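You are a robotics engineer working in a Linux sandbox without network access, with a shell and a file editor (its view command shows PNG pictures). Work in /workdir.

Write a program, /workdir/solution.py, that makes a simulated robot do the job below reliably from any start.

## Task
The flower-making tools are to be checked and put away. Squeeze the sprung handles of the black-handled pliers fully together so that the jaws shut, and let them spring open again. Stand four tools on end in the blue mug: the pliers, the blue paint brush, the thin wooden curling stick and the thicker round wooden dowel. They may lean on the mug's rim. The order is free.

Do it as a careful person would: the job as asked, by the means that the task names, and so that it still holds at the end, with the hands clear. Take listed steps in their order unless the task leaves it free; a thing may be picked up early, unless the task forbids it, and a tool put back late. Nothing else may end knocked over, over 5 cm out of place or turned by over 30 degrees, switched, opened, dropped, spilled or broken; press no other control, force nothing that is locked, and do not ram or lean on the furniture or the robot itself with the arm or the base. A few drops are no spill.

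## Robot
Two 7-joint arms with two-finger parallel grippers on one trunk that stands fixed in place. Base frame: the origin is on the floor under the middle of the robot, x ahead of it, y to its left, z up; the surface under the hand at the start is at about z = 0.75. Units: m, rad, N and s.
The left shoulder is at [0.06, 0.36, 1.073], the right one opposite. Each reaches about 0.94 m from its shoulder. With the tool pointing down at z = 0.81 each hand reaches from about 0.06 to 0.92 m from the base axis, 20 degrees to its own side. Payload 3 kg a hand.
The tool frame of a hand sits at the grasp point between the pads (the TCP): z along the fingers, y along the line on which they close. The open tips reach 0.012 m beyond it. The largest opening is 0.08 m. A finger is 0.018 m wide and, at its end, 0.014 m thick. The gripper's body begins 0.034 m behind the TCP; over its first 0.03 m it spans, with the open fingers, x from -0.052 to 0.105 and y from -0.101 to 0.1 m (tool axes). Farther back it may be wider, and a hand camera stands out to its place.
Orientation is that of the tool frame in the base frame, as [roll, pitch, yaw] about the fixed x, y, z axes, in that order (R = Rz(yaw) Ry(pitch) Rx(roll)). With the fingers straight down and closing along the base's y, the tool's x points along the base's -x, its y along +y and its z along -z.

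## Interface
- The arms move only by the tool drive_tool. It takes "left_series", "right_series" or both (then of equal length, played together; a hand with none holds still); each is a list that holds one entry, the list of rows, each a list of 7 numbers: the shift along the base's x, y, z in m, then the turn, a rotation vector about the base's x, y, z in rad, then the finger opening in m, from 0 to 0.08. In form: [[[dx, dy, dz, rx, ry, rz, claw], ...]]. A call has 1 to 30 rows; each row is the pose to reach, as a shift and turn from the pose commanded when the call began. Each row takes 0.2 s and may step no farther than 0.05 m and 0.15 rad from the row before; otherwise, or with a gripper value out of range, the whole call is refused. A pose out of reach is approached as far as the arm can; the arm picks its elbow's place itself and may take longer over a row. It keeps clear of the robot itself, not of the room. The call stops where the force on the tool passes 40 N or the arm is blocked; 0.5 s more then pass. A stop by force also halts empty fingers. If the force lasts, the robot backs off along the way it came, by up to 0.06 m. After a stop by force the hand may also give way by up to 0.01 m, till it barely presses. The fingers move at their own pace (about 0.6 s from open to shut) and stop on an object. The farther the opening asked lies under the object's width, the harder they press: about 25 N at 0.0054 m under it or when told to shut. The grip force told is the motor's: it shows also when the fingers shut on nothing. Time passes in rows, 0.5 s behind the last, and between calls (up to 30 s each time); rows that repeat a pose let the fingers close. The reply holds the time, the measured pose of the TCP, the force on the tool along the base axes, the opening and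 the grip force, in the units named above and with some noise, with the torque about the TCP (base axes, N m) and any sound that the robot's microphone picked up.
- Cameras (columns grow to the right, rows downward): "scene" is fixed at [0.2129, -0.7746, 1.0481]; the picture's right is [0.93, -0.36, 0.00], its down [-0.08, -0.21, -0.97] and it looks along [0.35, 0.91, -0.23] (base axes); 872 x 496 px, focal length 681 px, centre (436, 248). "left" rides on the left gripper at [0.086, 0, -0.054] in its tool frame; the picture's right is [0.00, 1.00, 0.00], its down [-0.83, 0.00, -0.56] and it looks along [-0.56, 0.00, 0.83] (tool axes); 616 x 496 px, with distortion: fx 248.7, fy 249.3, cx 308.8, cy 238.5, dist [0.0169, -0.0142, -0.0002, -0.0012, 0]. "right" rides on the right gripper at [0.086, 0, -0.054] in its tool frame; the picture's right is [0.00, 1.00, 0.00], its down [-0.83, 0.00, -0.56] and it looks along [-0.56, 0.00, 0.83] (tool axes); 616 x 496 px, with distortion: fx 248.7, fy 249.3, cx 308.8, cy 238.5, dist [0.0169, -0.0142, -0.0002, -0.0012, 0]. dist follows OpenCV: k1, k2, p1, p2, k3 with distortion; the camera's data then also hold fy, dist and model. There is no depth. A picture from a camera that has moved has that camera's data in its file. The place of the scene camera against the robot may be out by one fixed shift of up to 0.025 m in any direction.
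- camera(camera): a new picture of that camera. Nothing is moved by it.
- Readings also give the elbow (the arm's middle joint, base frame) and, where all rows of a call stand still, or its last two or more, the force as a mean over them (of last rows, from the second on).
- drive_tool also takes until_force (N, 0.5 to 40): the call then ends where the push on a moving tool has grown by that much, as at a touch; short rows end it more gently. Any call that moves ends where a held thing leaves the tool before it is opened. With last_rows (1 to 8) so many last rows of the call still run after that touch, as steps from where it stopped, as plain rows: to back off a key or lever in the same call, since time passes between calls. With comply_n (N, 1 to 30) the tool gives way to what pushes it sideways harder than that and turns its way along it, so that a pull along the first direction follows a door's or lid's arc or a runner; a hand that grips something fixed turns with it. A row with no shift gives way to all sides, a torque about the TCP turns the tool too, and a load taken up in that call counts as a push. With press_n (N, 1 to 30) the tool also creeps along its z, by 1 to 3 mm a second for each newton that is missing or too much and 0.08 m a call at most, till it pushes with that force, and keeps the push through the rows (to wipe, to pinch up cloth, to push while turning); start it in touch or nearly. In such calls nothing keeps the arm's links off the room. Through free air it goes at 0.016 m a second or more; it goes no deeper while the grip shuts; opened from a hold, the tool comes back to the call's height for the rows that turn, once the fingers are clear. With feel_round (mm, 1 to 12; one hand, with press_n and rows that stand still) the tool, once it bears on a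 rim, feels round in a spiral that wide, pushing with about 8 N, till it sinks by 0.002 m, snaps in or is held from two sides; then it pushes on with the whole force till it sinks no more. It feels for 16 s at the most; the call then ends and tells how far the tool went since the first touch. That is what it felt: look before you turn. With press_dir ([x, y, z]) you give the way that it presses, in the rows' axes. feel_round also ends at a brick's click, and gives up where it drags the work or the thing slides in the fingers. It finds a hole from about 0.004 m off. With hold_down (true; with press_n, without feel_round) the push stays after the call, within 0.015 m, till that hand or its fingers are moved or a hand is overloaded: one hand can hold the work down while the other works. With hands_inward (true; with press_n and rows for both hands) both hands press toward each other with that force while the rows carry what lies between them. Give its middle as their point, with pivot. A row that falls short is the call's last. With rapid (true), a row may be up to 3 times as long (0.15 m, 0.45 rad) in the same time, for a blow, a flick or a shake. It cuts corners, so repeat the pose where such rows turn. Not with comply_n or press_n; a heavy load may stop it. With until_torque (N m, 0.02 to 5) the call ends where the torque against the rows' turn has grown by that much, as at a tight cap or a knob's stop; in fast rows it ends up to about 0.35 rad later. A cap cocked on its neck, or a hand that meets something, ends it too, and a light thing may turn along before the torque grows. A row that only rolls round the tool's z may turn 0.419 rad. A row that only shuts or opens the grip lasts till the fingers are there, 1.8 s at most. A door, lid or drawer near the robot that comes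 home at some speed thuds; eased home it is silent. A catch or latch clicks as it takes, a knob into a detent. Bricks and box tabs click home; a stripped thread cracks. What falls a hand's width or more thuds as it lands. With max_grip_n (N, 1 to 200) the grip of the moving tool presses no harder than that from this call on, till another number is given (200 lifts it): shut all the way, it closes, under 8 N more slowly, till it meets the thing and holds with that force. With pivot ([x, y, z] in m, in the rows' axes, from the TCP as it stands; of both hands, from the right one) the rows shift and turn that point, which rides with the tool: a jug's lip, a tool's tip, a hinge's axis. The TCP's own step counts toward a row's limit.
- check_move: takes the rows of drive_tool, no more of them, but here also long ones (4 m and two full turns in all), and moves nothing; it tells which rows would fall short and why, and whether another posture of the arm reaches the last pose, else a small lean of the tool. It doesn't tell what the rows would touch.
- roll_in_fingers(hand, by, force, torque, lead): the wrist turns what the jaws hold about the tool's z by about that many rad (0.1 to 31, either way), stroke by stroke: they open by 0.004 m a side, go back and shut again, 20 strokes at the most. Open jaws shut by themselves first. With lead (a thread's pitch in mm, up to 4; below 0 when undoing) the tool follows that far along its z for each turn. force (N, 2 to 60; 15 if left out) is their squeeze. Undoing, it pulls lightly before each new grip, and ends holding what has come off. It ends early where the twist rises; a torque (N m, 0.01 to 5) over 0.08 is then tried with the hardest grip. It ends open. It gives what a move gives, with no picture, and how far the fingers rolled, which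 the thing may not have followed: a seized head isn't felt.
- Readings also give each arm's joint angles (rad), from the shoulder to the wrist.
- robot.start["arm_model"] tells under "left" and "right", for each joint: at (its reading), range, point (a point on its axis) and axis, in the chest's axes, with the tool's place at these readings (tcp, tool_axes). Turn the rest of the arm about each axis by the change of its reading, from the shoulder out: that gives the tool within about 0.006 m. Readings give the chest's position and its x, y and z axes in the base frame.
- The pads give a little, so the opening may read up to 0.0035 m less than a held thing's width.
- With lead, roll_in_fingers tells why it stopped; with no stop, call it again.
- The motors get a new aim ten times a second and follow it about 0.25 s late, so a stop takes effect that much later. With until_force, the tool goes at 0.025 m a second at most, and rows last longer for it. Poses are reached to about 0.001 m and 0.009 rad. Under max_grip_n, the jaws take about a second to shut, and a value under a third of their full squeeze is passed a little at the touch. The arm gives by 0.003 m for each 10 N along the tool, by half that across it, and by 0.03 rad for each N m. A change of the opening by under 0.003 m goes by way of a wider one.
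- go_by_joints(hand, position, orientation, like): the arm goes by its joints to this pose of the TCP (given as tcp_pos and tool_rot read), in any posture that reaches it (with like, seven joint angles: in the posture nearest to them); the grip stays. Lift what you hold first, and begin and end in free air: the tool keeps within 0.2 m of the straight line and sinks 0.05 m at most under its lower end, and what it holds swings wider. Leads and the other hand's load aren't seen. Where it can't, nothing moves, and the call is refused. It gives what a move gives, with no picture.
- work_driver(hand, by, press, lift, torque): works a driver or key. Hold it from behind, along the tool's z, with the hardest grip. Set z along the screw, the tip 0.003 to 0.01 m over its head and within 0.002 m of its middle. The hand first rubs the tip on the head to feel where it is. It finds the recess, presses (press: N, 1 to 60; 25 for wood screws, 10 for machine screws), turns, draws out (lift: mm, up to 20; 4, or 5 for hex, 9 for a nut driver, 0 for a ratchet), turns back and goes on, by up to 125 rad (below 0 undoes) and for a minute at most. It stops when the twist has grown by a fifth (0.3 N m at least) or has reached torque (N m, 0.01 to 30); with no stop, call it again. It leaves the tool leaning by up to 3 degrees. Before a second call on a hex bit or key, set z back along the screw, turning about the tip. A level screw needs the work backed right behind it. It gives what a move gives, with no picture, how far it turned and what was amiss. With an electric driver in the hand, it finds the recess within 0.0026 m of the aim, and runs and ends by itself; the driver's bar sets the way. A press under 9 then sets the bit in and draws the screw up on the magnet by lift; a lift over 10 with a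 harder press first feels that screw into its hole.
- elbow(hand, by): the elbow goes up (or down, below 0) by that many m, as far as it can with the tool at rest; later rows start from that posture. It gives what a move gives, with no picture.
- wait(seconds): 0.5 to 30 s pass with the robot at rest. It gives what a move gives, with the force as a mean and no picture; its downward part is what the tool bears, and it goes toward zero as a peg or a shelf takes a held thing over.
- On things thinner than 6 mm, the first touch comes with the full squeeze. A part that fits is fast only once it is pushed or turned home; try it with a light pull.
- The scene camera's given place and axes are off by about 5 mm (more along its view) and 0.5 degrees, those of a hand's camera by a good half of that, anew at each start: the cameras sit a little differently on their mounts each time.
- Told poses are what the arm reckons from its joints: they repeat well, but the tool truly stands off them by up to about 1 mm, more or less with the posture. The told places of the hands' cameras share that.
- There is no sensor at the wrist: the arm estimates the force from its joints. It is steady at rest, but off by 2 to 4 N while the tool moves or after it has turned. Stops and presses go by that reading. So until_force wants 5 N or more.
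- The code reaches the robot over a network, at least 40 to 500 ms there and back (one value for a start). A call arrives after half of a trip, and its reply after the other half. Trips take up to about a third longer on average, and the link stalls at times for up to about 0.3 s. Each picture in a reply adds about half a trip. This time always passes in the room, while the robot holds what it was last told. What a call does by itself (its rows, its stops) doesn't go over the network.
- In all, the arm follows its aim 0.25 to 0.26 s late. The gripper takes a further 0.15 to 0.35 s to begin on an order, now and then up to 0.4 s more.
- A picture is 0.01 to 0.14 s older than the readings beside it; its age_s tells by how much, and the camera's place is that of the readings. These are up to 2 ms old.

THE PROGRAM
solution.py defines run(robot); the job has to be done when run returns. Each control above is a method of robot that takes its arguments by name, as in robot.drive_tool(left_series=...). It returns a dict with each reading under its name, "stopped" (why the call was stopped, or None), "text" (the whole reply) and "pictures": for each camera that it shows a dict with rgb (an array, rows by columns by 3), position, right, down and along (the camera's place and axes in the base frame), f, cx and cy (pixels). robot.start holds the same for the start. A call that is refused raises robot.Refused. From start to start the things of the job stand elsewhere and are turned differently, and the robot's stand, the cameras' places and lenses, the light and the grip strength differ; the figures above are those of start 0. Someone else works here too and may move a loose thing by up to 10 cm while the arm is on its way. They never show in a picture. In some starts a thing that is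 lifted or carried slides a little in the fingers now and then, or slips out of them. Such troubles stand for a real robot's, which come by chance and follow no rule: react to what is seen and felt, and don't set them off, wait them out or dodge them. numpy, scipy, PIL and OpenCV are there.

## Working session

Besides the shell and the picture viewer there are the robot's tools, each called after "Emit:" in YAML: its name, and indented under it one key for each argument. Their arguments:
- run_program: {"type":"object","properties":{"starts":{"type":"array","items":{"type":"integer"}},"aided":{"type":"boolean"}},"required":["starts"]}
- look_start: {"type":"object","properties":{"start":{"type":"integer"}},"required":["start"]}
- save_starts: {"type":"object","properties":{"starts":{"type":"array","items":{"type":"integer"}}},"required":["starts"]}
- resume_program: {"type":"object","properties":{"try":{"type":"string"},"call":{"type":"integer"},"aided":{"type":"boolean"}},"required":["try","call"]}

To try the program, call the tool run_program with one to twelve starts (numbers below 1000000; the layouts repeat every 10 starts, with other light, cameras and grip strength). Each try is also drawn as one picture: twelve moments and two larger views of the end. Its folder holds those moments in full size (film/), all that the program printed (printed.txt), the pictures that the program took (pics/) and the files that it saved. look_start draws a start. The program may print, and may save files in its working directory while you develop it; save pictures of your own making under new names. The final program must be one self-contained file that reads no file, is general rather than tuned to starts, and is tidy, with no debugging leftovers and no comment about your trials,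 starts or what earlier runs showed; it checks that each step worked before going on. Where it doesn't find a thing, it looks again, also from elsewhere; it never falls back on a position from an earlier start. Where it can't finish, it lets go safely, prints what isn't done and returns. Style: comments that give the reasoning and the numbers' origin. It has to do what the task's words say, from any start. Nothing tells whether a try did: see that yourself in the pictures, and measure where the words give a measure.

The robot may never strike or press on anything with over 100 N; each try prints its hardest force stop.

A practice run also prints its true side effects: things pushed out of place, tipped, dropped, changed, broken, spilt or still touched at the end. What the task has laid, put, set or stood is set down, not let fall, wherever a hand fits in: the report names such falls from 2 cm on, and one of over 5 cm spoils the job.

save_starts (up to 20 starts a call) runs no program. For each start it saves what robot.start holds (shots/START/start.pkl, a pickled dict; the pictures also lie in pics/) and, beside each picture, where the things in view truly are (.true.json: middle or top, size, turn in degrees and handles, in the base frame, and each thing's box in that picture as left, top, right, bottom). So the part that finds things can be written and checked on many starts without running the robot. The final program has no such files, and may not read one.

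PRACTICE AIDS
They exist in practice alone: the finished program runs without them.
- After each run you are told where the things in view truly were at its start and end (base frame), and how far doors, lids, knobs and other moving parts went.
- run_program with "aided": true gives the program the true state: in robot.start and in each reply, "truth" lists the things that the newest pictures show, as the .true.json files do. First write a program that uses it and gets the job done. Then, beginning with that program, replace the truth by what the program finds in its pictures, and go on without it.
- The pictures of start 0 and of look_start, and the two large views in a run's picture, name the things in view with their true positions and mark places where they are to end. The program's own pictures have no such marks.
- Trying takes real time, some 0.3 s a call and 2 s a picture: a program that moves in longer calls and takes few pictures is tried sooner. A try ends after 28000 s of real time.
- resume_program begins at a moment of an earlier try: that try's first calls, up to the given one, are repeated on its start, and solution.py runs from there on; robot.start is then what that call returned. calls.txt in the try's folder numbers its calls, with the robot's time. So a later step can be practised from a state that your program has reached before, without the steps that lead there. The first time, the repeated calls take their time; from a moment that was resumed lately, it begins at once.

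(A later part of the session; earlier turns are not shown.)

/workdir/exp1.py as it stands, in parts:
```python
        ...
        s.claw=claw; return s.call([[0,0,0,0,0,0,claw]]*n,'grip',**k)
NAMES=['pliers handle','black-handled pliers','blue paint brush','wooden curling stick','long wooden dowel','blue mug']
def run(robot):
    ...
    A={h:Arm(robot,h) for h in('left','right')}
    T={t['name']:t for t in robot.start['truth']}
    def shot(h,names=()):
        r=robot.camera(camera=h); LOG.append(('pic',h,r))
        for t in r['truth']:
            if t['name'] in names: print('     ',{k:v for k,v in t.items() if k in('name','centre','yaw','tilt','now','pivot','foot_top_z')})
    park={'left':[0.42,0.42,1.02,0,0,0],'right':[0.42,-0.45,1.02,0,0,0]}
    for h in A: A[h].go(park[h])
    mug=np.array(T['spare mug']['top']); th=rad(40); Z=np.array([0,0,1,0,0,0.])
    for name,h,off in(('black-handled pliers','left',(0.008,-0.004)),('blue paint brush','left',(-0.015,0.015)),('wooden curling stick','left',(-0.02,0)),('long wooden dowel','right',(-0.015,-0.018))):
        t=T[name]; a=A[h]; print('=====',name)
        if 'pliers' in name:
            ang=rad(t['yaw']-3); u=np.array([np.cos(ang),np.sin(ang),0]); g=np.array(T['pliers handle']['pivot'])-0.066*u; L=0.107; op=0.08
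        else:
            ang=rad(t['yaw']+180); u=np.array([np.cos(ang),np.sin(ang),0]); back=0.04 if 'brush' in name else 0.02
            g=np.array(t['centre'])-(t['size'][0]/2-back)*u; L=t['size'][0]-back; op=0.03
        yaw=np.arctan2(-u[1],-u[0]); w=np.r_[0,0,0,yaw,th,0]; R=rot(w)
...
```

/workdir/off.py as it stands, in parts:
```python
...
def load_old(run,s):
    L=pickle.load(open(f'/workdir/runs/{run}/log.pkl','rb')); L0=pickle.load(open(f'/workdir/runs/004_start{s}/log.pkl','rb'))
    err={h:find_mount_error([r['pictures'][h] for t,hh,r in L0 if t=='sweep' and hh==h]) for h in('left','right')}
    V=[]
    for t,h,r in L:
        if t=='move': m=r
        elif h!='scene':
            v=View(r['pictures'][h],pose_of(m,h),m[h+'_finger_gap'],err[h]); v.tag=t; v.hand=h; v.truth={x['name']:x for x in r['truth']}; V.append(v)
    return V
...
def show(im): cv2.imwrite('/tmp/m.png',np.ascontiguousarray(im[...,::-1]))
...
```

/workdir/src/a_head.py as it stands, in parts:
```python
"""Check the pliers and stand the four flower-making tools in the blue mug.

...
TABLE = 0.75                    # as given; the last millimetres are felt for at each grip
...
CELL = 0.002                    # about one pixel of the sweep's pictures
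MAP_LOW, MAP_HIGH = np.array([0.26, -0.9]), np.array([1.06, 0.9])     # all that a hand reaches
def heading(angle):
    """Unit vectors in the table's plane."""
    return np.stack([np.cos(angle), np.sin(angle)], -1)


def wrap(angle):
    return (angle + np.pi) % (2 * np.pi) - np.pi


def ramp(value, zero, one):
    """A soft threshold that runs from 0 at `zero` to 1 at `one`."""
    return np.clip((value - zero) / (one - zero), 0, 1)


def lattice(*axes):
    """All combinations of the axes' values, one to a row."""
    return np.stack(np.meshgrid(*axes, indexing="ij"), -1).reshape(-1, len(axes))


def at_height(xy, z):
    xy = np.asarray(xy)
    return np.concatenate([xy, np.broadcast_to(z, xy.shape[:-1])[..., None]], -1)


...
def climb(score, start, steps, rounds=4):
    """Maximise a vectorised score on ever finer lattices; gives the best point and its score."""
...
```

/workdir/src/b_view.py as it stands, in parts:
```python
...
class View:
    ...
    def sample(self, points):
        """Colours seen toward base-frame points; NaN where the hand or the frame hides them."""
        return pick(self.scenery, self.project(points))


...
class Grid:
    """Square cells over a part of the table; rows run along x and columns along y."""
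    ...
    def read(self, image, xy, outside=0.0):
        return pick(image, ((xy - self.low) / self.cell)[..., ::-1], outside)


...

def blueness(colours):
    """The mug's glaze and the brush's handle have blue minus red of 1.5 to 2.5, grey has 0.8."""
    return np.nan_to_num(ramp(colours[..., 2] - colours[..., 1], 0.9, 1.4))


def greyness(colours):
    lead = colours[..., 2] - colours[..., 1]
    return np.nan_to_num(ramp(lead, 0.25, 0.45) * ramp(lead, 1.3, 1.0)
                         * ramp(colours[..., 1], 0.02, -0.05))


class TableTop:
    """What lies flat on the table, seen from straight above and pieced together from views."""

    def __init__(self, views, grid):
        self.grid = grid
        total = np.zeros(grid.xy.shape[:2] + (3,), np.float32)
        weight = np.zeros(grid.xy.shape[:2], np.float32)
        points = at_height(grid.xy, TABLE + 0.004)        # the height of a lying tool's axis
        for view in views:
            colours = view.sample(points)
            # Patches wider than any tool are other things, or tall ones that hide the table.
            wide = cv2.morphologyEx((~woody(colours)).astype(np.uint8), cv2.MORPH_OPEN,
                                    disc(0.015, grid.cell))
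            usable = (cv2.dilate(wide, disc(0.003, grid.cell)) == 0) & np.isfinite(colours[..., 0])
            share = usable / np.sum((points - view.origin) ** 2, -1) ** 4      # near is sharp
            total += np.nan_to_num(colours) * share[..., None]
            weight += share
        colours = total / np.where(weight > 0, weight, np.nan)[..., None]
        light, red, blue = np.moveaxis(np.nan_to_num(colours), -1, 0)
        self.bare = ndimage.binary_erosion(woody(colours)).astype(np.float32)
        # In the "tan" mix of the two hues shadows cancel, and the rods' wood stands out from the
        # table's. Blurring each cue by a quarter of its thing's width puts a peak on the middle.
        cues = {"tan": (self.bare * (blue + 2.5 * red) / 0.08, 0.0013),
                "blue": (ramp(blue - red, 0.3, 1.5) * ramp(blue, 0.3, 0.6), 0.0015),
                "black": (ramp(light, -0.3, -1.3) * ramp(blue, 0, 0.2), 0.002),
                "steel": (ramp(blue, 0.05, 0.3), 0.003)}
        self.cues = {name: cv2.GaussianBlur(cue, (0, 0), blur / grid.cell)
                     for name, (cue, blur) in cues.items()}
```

View /tmp/m.png

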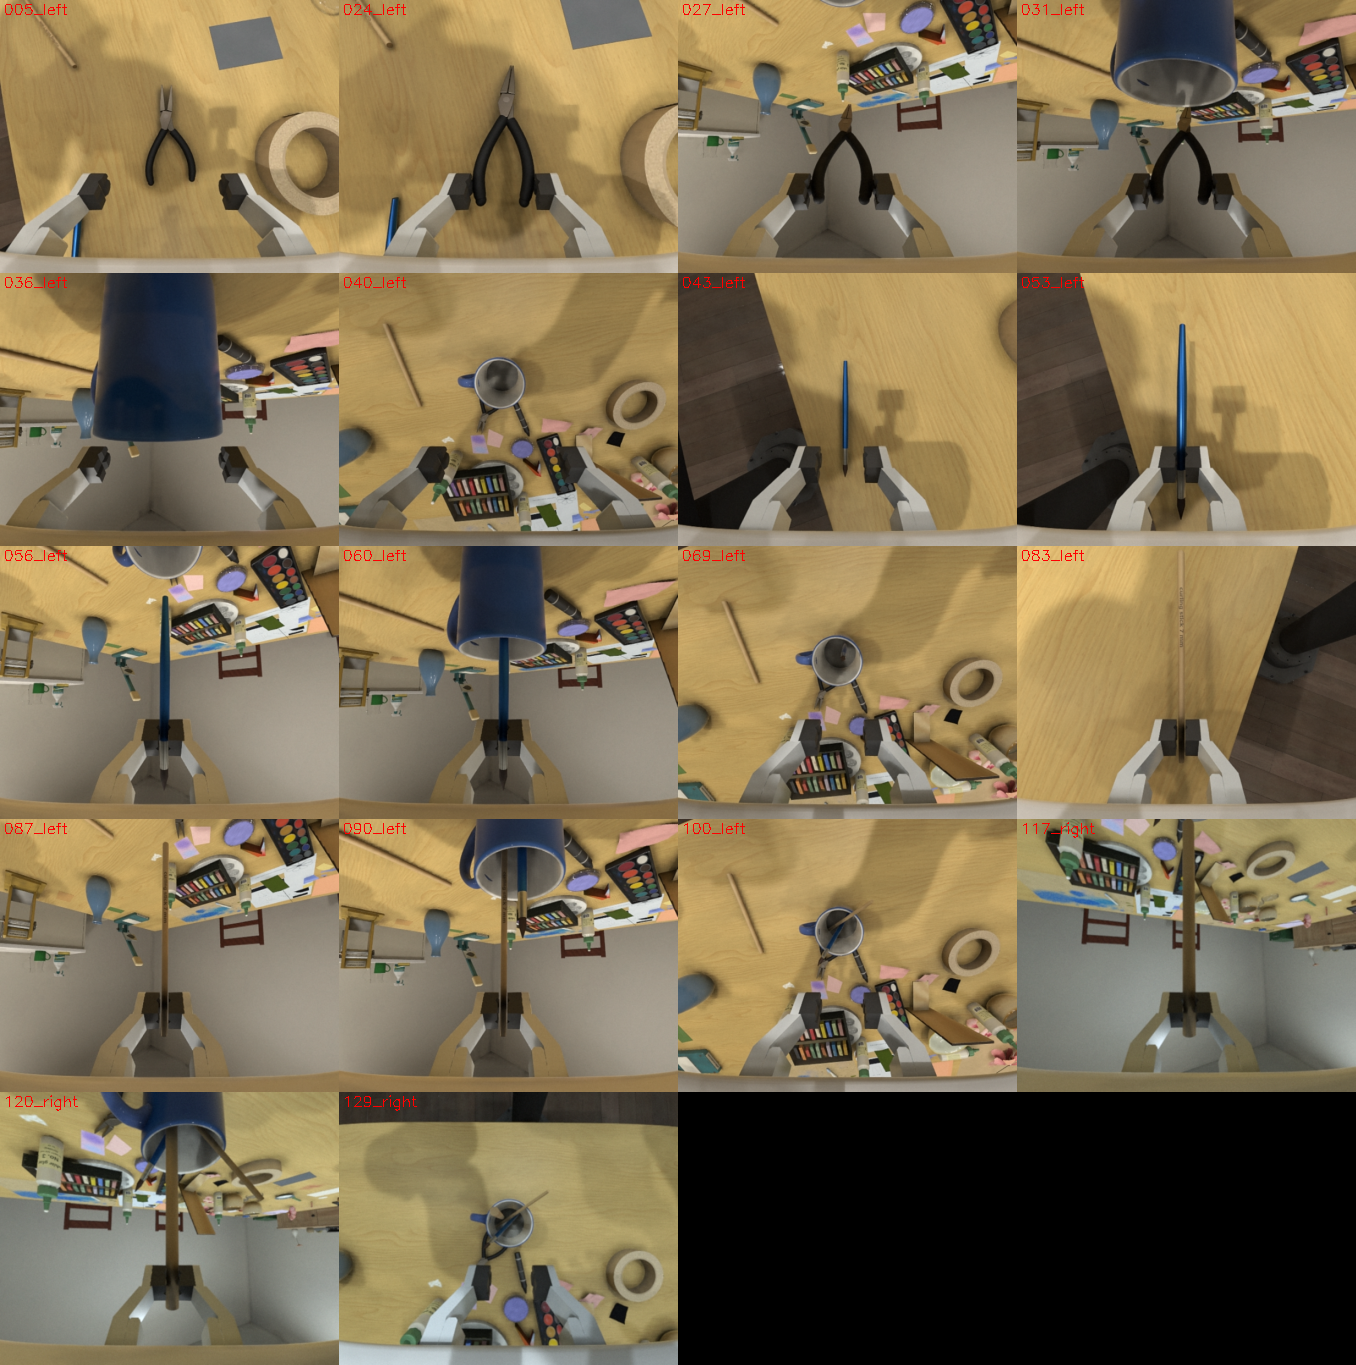

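```bash
cd /workdir && cat > src/d_mug.py <<'E'

# ------------------------------------------------------------------------ the mug and obstacles

def seen_mean(values, axis=-1):
    """The mean of what isn't hidden, or 0."""
    return np.nansum(values, axis) / np.maximum(np.isfinite(values).sum(axis), 1)


def mug_likeness(views, centres):
    """From 0 to 1: a grey opening at the rim's height over a blue wall that faces the camera."""
    looks = []
    for view in views:
        toward = view.origin[:2] - centres
        facing = np.arctan2(toward[:, 1], toward[:, 0])[:, None]
        angles, heights = lattice(np.linspace(-0.9, 0.9, 4), RIM - np.r_[0.012, 0.04]).T
        wall = at_height(centres[:, None] + MUG_OUTER * heading(facing + angles), heights)
        opening = at_height(centres[:, None] + 0.029 * heading(np.arange(12) * 30 * DEG), RIM)
        wall, opening = view.sample(wall), view.sample(opening)
        shown = np.minimum(np.isfinite(wall).mean((1, 2)), np.isfinite(opening).mean((1, 2))) > 0.45
        looks.append(np.where(shown, seen_mean(blueness(wall)) * seen_mean(greyness(opening)),
                              np.nan))
    looks = np.array(looks)
    return np.nansum(looks, 0) / np.maximum(np.isfinite(looks).sum(0), min(len(views), 3))


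def fit_rim(views, centre):
    """The mug's axis from the edge where the rim's white ends; the glaze is dark in red."""
    around = heading(np.arange(60) * 6 * DEG)

    def contrast(centres):
        total = 0
        for view in views:
            inner, outer = (view.sample(at_height(centres[:, None] + radius * around, RIM))
                            for radius in (0.036, 0.039))
            total += np.nansum(np.tanh(2 * (inner - outer)[..., :2].sum(-1)), -1)
        return total
    return climb(contrast, centre, (0.003, 0.003))[0]


def find_mug(views, low, high):
    """The mug's axis and its handle's heading within a rectangle, or None."""
    centres = Grid(low, high, 0.006).xy.reshape(-1, 2)
    likeness = mug_likeness(views, centres)
    if likeness.max() < 0.35:
        return None
    centre = centres[likeness.argmax()]
    centre = centres[(likeness > 0.9 * likeness.max())
                     & (np.linalg.norm(centres - centre, axis=1) < 0.02)].mean(0)
    views = sorted(views, key=lambda view: np.linalg.norm(view.origin[:2] - centre))[:5]
    centre = fit_rim(views, centre)
    angles = np.arange(36) * 10 * DEG
    loop = [at_height(centre + radius * heading(angles), TABLE + z)
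            for radius, z in ((0.055, 0.08), (0.066, 0.072), (0.071, 0.055))]
    blue = seen_mean(np.array([blueness(view.sample(p)) for view in views for p in loop]), 0)
    return np.r_[centre, angles[blue.argmax()]]


def tall_points(rows):
    """Points on things that stand over the table, by stereo along rows of views.

    Laid onto the table's plane, two views that are a step `base` apart at a height H differ by a
    shift d along y wherever something is H d / (base + d) high.
    """
    grid, size = Grid(MAP_LOW, MAP_HIGH + [0.3, 0], CELL), 0.01
    matcher = cv2.StereoSGBM_create(-4, 64, 5, P1=400, P2=2400, disp12MaxDiff=1,
                                    uniquenessRatio=12, speckleWindowSize=60, speckleRange=1)
    shape = np.r_[np.round((MAP_HIGH - MAP_LOW) / size).astype(int), 24]
    corner = np.r_[MAP_LOW, TABLE]
    votes, hits = np.zeros(shape), np.zeros(shape, bool)
    for views in rows:
        flat = [view.sample(at_height(grid.xy, TABLE)) for view in views]
        images = [np.clip(128 + np.nan_to_num(f) * [50, 100, 70], 0, 255).astype(np.uint8)
                  for f in flat]
        for i in range(len(views) - 1):
            eye, base = views[i].origin, views[i + 1].origin[1] - views[i].origin[1]
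            shift = np.maximum(matcher.compute(images[i], images[i + 1]), 0) / 16 * CELL
            shown = [ndimage.binary_erosion(np.isfinite(f[..., 0]), iterations=5)
                     for f in flat[i:i + 2]]
            partner = grid.xy - shift[..., None] * [0, 1]
            good = shown[0] & (grid.read(shown[1].astype(np.float32), partner) > 0.99)
            ground = at_height(grid.xy[good], TABLE)
            points = ground + (eye - ground) * (shift / (base + shift))[good][:, None]
            filled = np.histogramdd(points, shape, list(zip(corner, corner + shape * size)))[0] > 5
            votes += ndimage.maximum_filter(filled, 3)
            hits |= filled
    solid = hits & (votes >= 2)                       # false matches rarely agree between pairs
    solid[..., 0] = False                             # the first centimetre is the table's noise
    return corner + (np.argwhere(solid) + [0.5, 0.5, 1]) * size

E
python3 - <<'E'
s=open('/workdir/src/b_view.py').read()
old=s[s.index("def blueness"):s.index("class TableTop")]
new='''def blueness(colours):
    """Blue minus red is 1.5 to 2.5 on the mug's glaze, about 0.8 on grey and 0 on the table."""
    return ramp(colours[..., 2] - colours[..., 1], 1.0, 1.5)


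def greyness(colours):
    lead = colours[..., 2] - colours[..., 1]
    return ramp(lead, 0.25, 0.45) * ramp(lead, 1.3, 1.0)


'''
open('/workdir/src/b_view.py','w').write(s.replace(old,new))
E
cat > /tmp/t4.py <<'E'
exec(open('/workdir/off.py').read())
ims=[]
for s in range(10):
    V=[v for v in load_old(f'004_start{s}',s) if v.tag=='sweep']
    T={}
    for v in V: T.update(v.truth)
    t0=time.time(); m=find_mug(V,MAP_LOW,MAP_HIGH); t1=time.time()
    C=Grid(MAP_LOW,MAP_HIGH,0.006).xy.reshape(-1,2); L=mug_likeness(V,C); far=np.linalg.norm(C-m[:2],axis=1)>0.05
    t2=time.time(); P=tall_points([V[:5],V[5:]])
    print(s,(m[:2]-T['spare mug']['top'][:2])*1e3,round(wrap(m[2]-T['blue mug']['yaw']*DEG)/DEG),f'{L.max():.2f} {L[far].max():.2f} t {t1-t0:.1f} {time.time()-t2:.1f}',len(P))
    H=np.zeros((80,180)); ij=((P[:,:2]-MAP_LOW)/0.01).astype(int); np.maximum.at(H,tuple(ij.T),P[:,2]-TABLE)
    im=cv2.applyColorMap(np.clip(H/0.2*255,0,255).astype(np.uint8),cv2.COLORMAP_TURBO)[...,::-1]; im=cv2.resize(im,None,fx=3.5,fy=3.5,interpolation=0)
    for n,t in T.items():
        if 'foot_top_z' in t and t['foot_top_z'][1]>0.775:
            c=((np.array(t['centre'][:2])-MAP_LOW)*350).astype(int); cv2.putText(im,str(round((t['foot_top_z'][1]-.75)*100)),(int(c[1])-6,int(c[0])+4),0,0.4,(255,255,255),1)
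    ims.append(im)
show(np.vstack([np.hstack(ims[i:i+2]) for i in range(0,10,2)]))
E
python3 /tmp/t4.py
```

```text
0 [-2.25  0.  ] 0 0.38 0.08 t 0.9 1.7 3932Traceback (most recent call last):
  File "/tmp/t4.py", line 8, in <module>
    C=Grid(MAP_LOW,MAP_HIGH,0.006).xy.reshape(-1,2); L=mug_likeness(V,C); far=np.linalg.norm(C-m[:2],axis=1)>0.05
                                                                                               ~^^^^
TypeError: 'NoneType' object is not subscriptable
```

View /tmp/m.png

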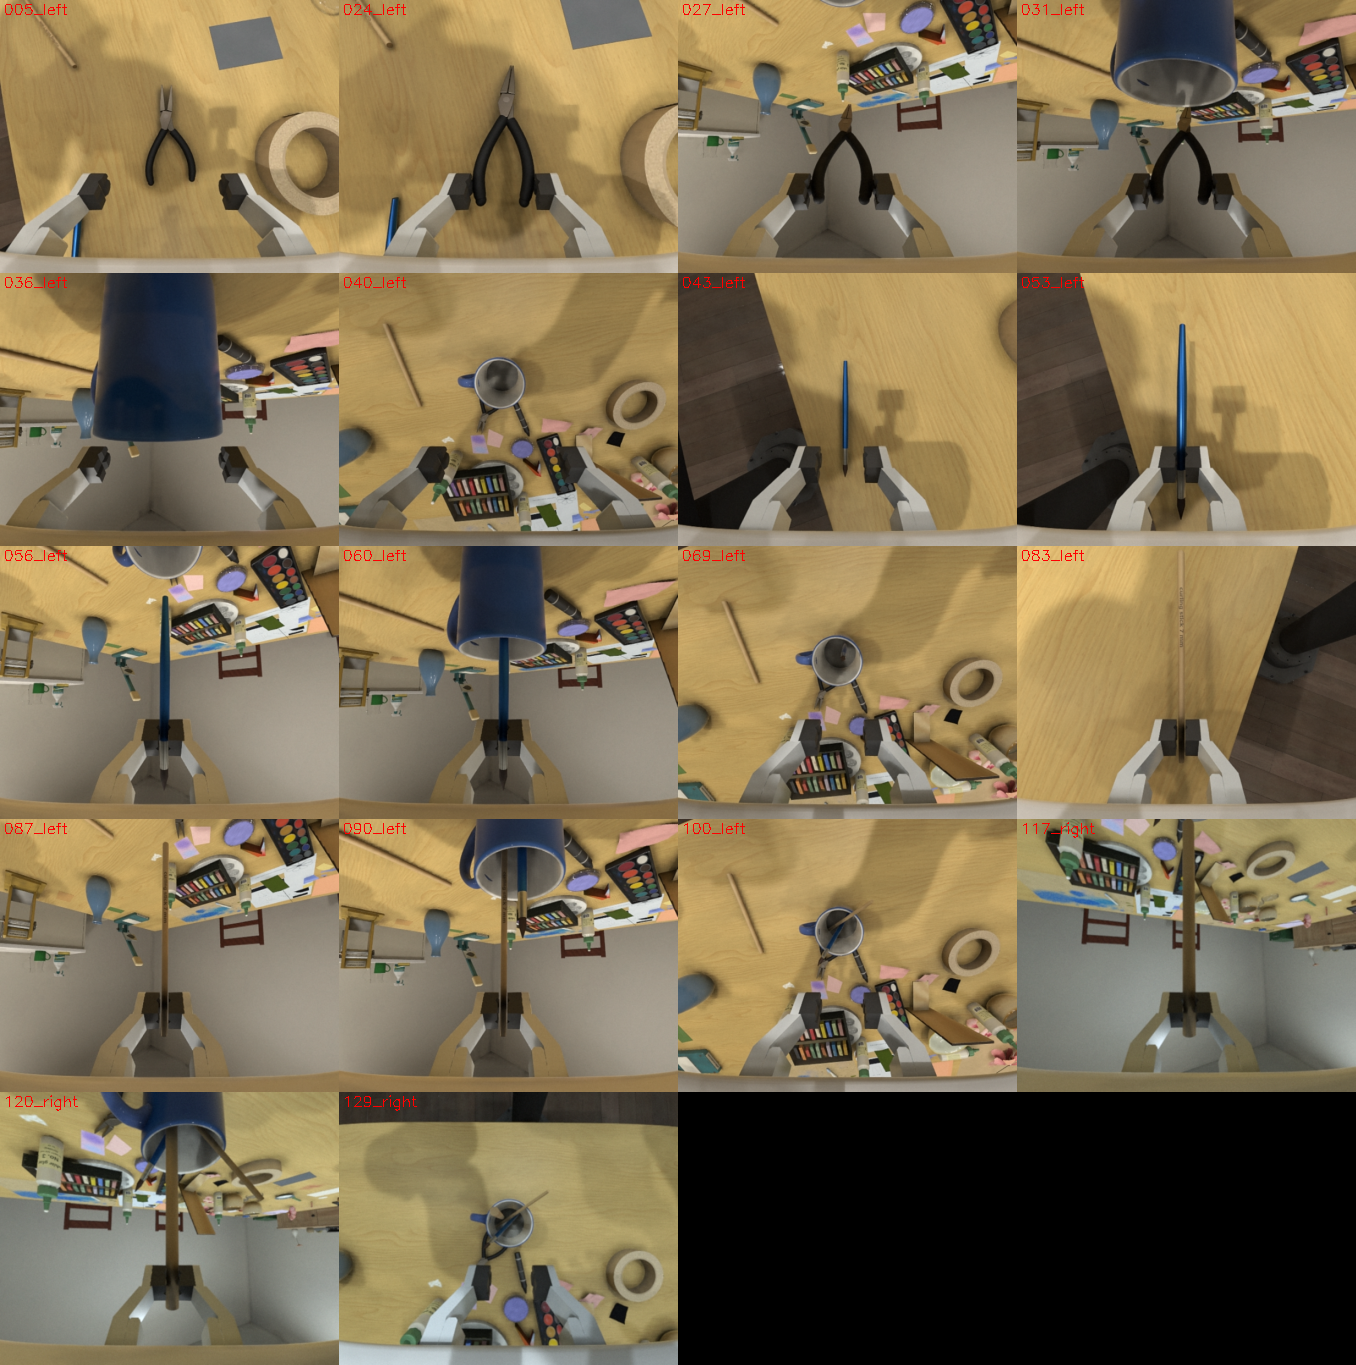

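```bash
cd /workdir && cat > /tmp/t5.py <<'E'
exec(open('/workdir/off.py').read())
np.set_printoptions(precision=2)
for s in range(10):
    V=[v for v in load_old(f'004_start{s}',s) if v.tag=='sweep']
    T={}
    for v in V: T.update(v.truth)
    c=np.array(T['spare mug']['top'][:2]); out=[]
    for v in V:
        t=v.origin[:2]-c; f=np.arctan2(t[1],t[0])
        a,h=lattice(np.linspace(-0.9, 0.9, 4), RIM - np.r_[0.012, 0.04]).T
        w=v.sample(at_height(c+MUG_OUTER*heading(f+a),h)); o=v.sample(at_height(c+0.029*heading(np.arange(12)*30*DEG),RIM))
        if np.isfinite(w).all() and np.isfinite(o).all(): out.append(f'{np.linalg.norm(t):.2f}:{np.median(w[:,2]-w[:,1]):.1f}/{np.median(o[:,2]-o[:,1]):.2f}')
    print(s,' '.join(out))
E
python3 /tmp/t5.py
```

```text
0 0.23:1.1/0.51 0.30:1.2/0.50 0.39:1.3/0.50 0.36:1.1/0.50 0.27:1.2/0.50 0.20:0.9/0.48 0.16:0.8/0.48
1 0.18:1.0/0.51 0.29:1.4/0.51 0.19:0.9/0.49 0.09:0.5/0.48 0.03:0.6/0.47
2 0.34:1.3/0.50 0.42:1.4/0.50 0.38:1.3/0.49 0.24:1.1/0.49 0.22:0.9/0.46 0.23:1.0/0.48
3 0.23:0.9/0.48 0.17:0.7/0.47 0.16:0.7/0.48 0.20:0.9/0.49 0.28:1.0/0.50
4 0.20:0.9/0.51 0.29:1.2/0.52 0.30:1.1/0.51 0.21:0.9/0.48 0.13:0.6/0.49 0.09:0.6/0.49
5 0.27:1.4/0.50 0.20:1.0/0.48 0.11:0.5/0.47 0.02:0.7/0.46 0.10:0.6/0.49
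6 0.15:0.8/0.51 0.17:0.8/0.49 0.23:1.1/0.51 0.31:1.3/0.51 0.40:1.4/0.51 0.33:1.2/0.51 0.24:1.2/0.51
7 0.27:1.2/0.51 0.21:1.1/0.49 0.12:0.7/0.48 0.05:0.4/0.47 0.10:0.4/0.48
8 0.24:1.0/0.50 0.37:1.4/0.52 0.45:1.4/0.50 0.44:1.4/0.52 0.36:1.1/0.51 0.29:1.2/0.51 0.24:1.1/0.51
9 0.21:1.0/0.48 0.26:1.2/0.51 0.33:1.2/0.50 0.41:1.1/0.51 0.38:1.1/0.51 0.30:1.1/0.50 0.23:1.1/0.50
```

```bash
cd /workdir && python3 - <<'E'
s=open('/workdir/src/b_view.py').read()
old=s[s.index("def blueness"):s.index("class TableTop")]
new='''def blueness(colours):
    """Blue minus red is 0 on the table, 0.5 on grey and 0.9 or more on the mug's glaze."""
    return ramp(colours[..., 2] - colours[..., 1], 0.6, 0.95)


def greyness(colours):
    return ramp(np.abs(colours[..., 2] - colours[..., 1] - 0.5), 0.25, 0.12)


'''
open('/workdir/src/b_view.py','w').write(s.replace(old,new))
s=open('/workdir/src/d_mug.py').read()
s=s.replace('''        looks.append(np.where(shown,''','''        # From within 20 degrees of straight above, the glossy wall only mirrors the table.
        shown &= np.linalg.norm(toward, axis=1) - MUG_OUTER > 0.36 * (view.origin[2] - RIM)
        looks.append(np.where(shown,''').replace("min(len(views), 3)","min(len(views), 2)")
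open('/workdir/src/d_mug.py','w').write(s)
E
python3 /tmp/t4.py
```

```text
0 [-2.375  0.125] 0 0.83 0.30 t 1.2 2.1 3932
1 [0.75 2.  ] -4 0.90 0.31 t 0.9 2.6 4372
2 [-1.625  0.625] 0 0.85 0.34 t 1.2 2.4 4182
3 [ 0.125 -0.25 ] -3 0.69 0.36 t 1.1 2.3 4418
4 [-1.     0.375] -4 0.79 0.30 t 1.1 1.7 3498
5 [-0.5  -0.25] -4 0.94 0.33 t 0.8 1.7 4068
6 [-2.25 -0.25] 4 0.76 0.46 t 0.8 1.9 4221
7 [-1.875 -2.125] 4 0.84 0.43 t 0.8 1.7 3999
8 [-2.125 -3.375] 3 0.83 0.30 t 0.9 1.7 3876
9 [-0.5  1. ] 3 0.85 0.20 t 0.8 1.6 3956
```

View /tmp/m.png

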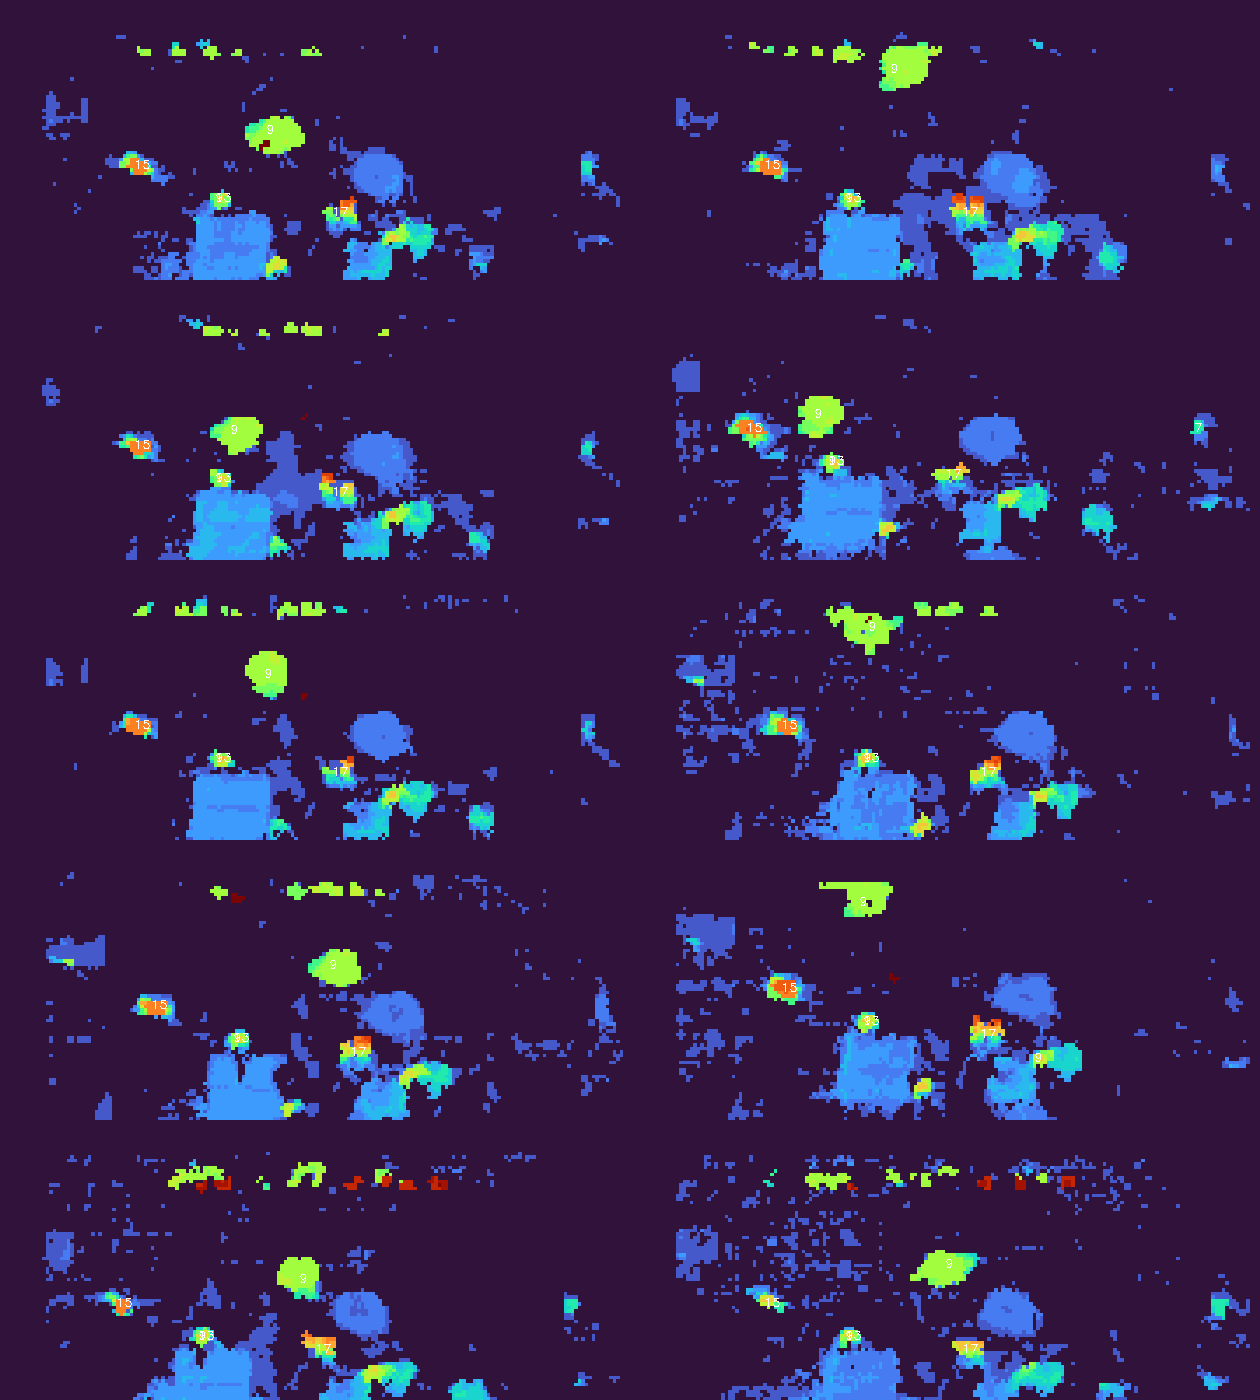

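```bash
cd /workdir && python3 - <<'E'
s=open('/workdir/src/d_mug.py').read()
s=s.replace('def tall_points(rows):\n    """Points on things that stand over the table, by stereo along rows of views.','def height_map(rows, front):\n    """Heights over the table in VOXEL cells, by stereo along rows of views, behind its `front`.')
s=s.replace("    grid, size = Grid(MAP_LOW, MAP_HIGH + [0.3, 0], CELL), 0.01\n","    grid = Grid([front + 0.015, MAP_LOW[1] - 0.4], MAP_HIGH + 0.3, CELL)    # tops show farther out\n")
old=s[s.index("    solid = hits"):]
new='''    solid = hits & (votes >= 2)                       # false matches rarely agree between pairs
    solid[..., :2] = False                            # the first two layers hold the table's noise
    top = (solid * np.arange(1, shape[2] + 1)).max(2)
    layers = ndimage.maximum_filter(solid, (5, 5, 1)).sum(2)
    return np.where(4 * layers >= top, top * VOXEL, 0)      # nor do they reach down to the table

'''
s=s.replace(old,new).replace("/ size)","/ VOXEL)").replace("shape * size","shape * VOXEL")
s=s.replace("if likeness.max() < 0.35","if likeness.max() < 0.5")
open('/workdir/src/d_mug.py','w').write(s)
s=open('/workdir/src/a_head.py').read()
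s=s.replace("MAP_LOW, MAP_HIGH","VOXEL = 0.01                    # the grain of the map of obstacles\nMAP_LOW, MAP_HIGH")
open('/workdir/src/a_head.py','w').write(s)
s=open('/tmp/t4.py').read()
s=s.replace("P=tall_points([V[:5],V[5:]])","tab=TableTop(V,Grid(MAP_LOW,MAP_HIGH,CELL)); front=tab.grid.xy[np.argmax(tab.bare.mean(1)>0.5),0,0]; H=height_map([V[:5],V[5:]],front)").replace(",len(P))",",front)").replace("    H=np.zeros((80,180)); ij=((P[:,:2]-MAP_LOW)/0.01).astype(int); np.maximum.at(H,tuple(ij.T),P[:,2]-TABLE)\n","")
open('/tmp/t4.py','w').write(s)
import json,glob
for k in range(10):
  for s in (k,k+10):
    T={}
    for f in glob.glob(f'/workdir/shots/{s}/pics/*.true.json'):
        j=json.load(open(f)); j=j if isinstance(j,list) else j.get('things',j)
        T.update({t['name']:t for t in j})
    print(s,[(n[-5:],T[n]['centre'][:2],T[n]['yaw']) for n in('blue mug','black-handled pliers','blue paint brush','wooden curling stick','long wooden dowel') if n in T])
E
python3 /tmp/t4.py
```

```text
0 [('e mug', [0.631, -0.122], -100.0), ('liers', [0.59, 0.263], 76.0), ('brush', [0.458, 0.16], -109.0), ('stick', [0.477, 0.458], 111.0), ('dowel', [0.587, -0.306], -1.0)]
10 [('e mug', [0.631, -0.122], -100.0), ('liers', [0.59, 0.263], 76.0), ('brush', [0.458, 0.16], -109.0), ('stick', [0.477, 0.458], 111.0), ('dowel', [0.587, -0.306], -1.0)]
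1 [('e mug', [0.457, -0.138], -36.0), ('liers', [0.619, -0.114], 73.0), ('brush', [0.581, 0.213], -17.0), ('stick', [0.441, 0.347], 69.0), ('dowel', [0.598, -0.527], 27.0)]
11 [('e mug', [0.457, -0.137], -36.0), ('liers', [0.619, -0.114], 73.0), ('brush', [0.581, 0.213], -17.0), ('stick', [0.441, 0.347], 69.0), ('dowel', [0.598, -0.527], 27.0)]
2 [('e mug', [0.688, -0.223], -90.0), ('liers', [0.491, 0.129], 106.0), ('brush', [0.521, 0.349], -174.0), ('stick', [0.608, 0.14], -51.0), ('dowel', [0.52, -0.435], 149.0)]
12 [('e mug', [0.688, -0.223], -90.0), ('liers', [0.491, 0.129], 106.0), ('brush', [0.521, 0.349], -174.0), ('stick', [0.608, 0.14], -51.0), ('dowel', [0.52, -0.435], 149.0)]
3 [('e mug', [0.642, -0.357], -47.0), ('liers', [0.388, -0.079], 88.0), ('brush', [0.419, 0.132], 51.0), ('stick', [0.467, 0.305], -7.0), ('dowel', [0.494, -0.417], 43.0)]
13 [('e mug', [0.642, -0.357], -47.0), ('liers', [0.388, -0.079], 88.0), ('brush', [0.419, 0.132], 51.0), ('stick', [0.467, 0.305], -7.0), ('dowel', [0.494, -0.417], 43.0)]
4 [('e mug', [0.584, -0.127], 4.0), ('liers', [0.564, 0.003], -122.0), ('brush', [0.625, 0.276], -128.0), ('stick', [0.626, 0.493], 8.0), ('dowel', [0.595, -0.36], -144.0)]
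14 [('e mug', [0.584, -0.127], 4.0), ('liers', [0.564, 0.003], -122.0), ('brush', [0.625, 0.276], -128.0), ('stick', [0.626, 0.493], 8.0), ('dowel', [0.595, -0.36], -144.0)]
5 [('e mug', [0.45, -0.201], 104.0), ('liers', [0.558, 0.042], -65.0), ('brush', [0.609, 0.203], -64.0), ('stick', [0.584, 0.507], 115.0), ('dowel', [0.77, -0.354], 161.0)]
15 [('e mug', [0.45, -0.201], 104.0), ('liers', [0.558, 0.042], -65.0), ('brush', [0.609, 0.203], -64.0), ('stick', [0.584, 0.507], 115.0), ('dowel', [0.77, -0.354], 161.0)]
6 [('e mug', [0.616, 0.058], -94.0), ('liers', [0.602, 0.203], -145.0), ('brush', [0.487, -0.019], 42.0), ('stick', [0.415, 0.269], -95.0), ('dowel', [0.641, -0.359], 105.0)]
16 [('e mug', [0.616, 0.058], -94.0), ('liers', [0.602, 0.203], -145.0), ('brush', [0.487, -0.019], 42.0), ('stick', [0.415, 0.269], -95.0), ('dowel', [0.641, -0.359], 105.0)]
7 [('e mug', [0.435, -0.227], -54.0), ('liers', [0.532, 0.131], -171.0), ('brush', [0.568, 0.256], 113.0), ('stick', [0.518, 0.407], 128.0), ('dowel', [0.487, -0.117], 176.0)]
17 [('e mug', [0.435, -0.227], -54.0), ('liers', [0.532, 0.131], -171.0), ('brush', [0.568, 0.256], 113.0), ('stick', [0.518, 0.407], 128.0), ('dowel', [0.487, -0.117], 176.0)]
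8 [('e mug', [0.712, -0.028], 27.0), ('liers', [0.539, -0.185], 113.0), ('brush', [0.639, 0.131], -95.0), ('stick', [0.539, 0.242], 131.0), ('dowel', [0.706, -0.303], -163.0)]
18 [('e mug', [0.712, -0.028], 27.0), ('liers', [0.539, -0.185], 113.0), ('brush', [0.639, 0.131], -95.0), ('stick', [0.539, 0.242], 131.0), ('dowel', [0.706, -0.303], -163.0)]
9 [('e mug', [0.671, 0.019], 107.0), ('liers', [0.523, -0.152], -149.0), ('brush', [0.477, 0.17], -115.0), ('stick', [0.647, 0.495], -22.0), ('dowel', [0.864, -0.4], 101.0)]
19 [('e mug', [0.671, 0.019], 107.0), ('liers', [0.523, -0.152], -149.0), ('brush', [0.477, 0.17], -115.0), ('stick', [0.647, 0.495], -22.0), ('dowel', [0.864, -0.4], 101.0)]
0 [-2.375  0.125] 0 0.83 0.30 t 1.1 3.5 0.40400000000000014
1 [0.75 2.  ] -4 0.90 0.31 t 0.9 2.6 0.40600000000000014
2 [-1.625  0.625] 0 0.85 0.34 t 0.9 3.1 0.40200000000000014
3 [ 0.125 -0.25 ] -3 0.69 0.36 t 0.9 3.2 0.3580000000000001
4 [-1.     0.375] -4 0.79 0.30 t 1.0 3.0 0.40600000000000014
5 [-0.5  -0.25] -4 0.94 0.33 t 0.8 2.5 0.40400000000000014
6 [-2.25 -0.25] 4 0.76 0.46 t 1.1 3.0 0.40400000000000014
7 [-1.875 -2.125] 4 0.84 0.43 t 0.8 3.7 0.3540000000000001
8 [-2.125 -3.375] 3 0.83 0.30 t 1.1 3.3 0.4540000000000002
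9 [-0.5  1. ] 3 0.85 0.20 t 1.1 3.9 0.4500000000000002
```

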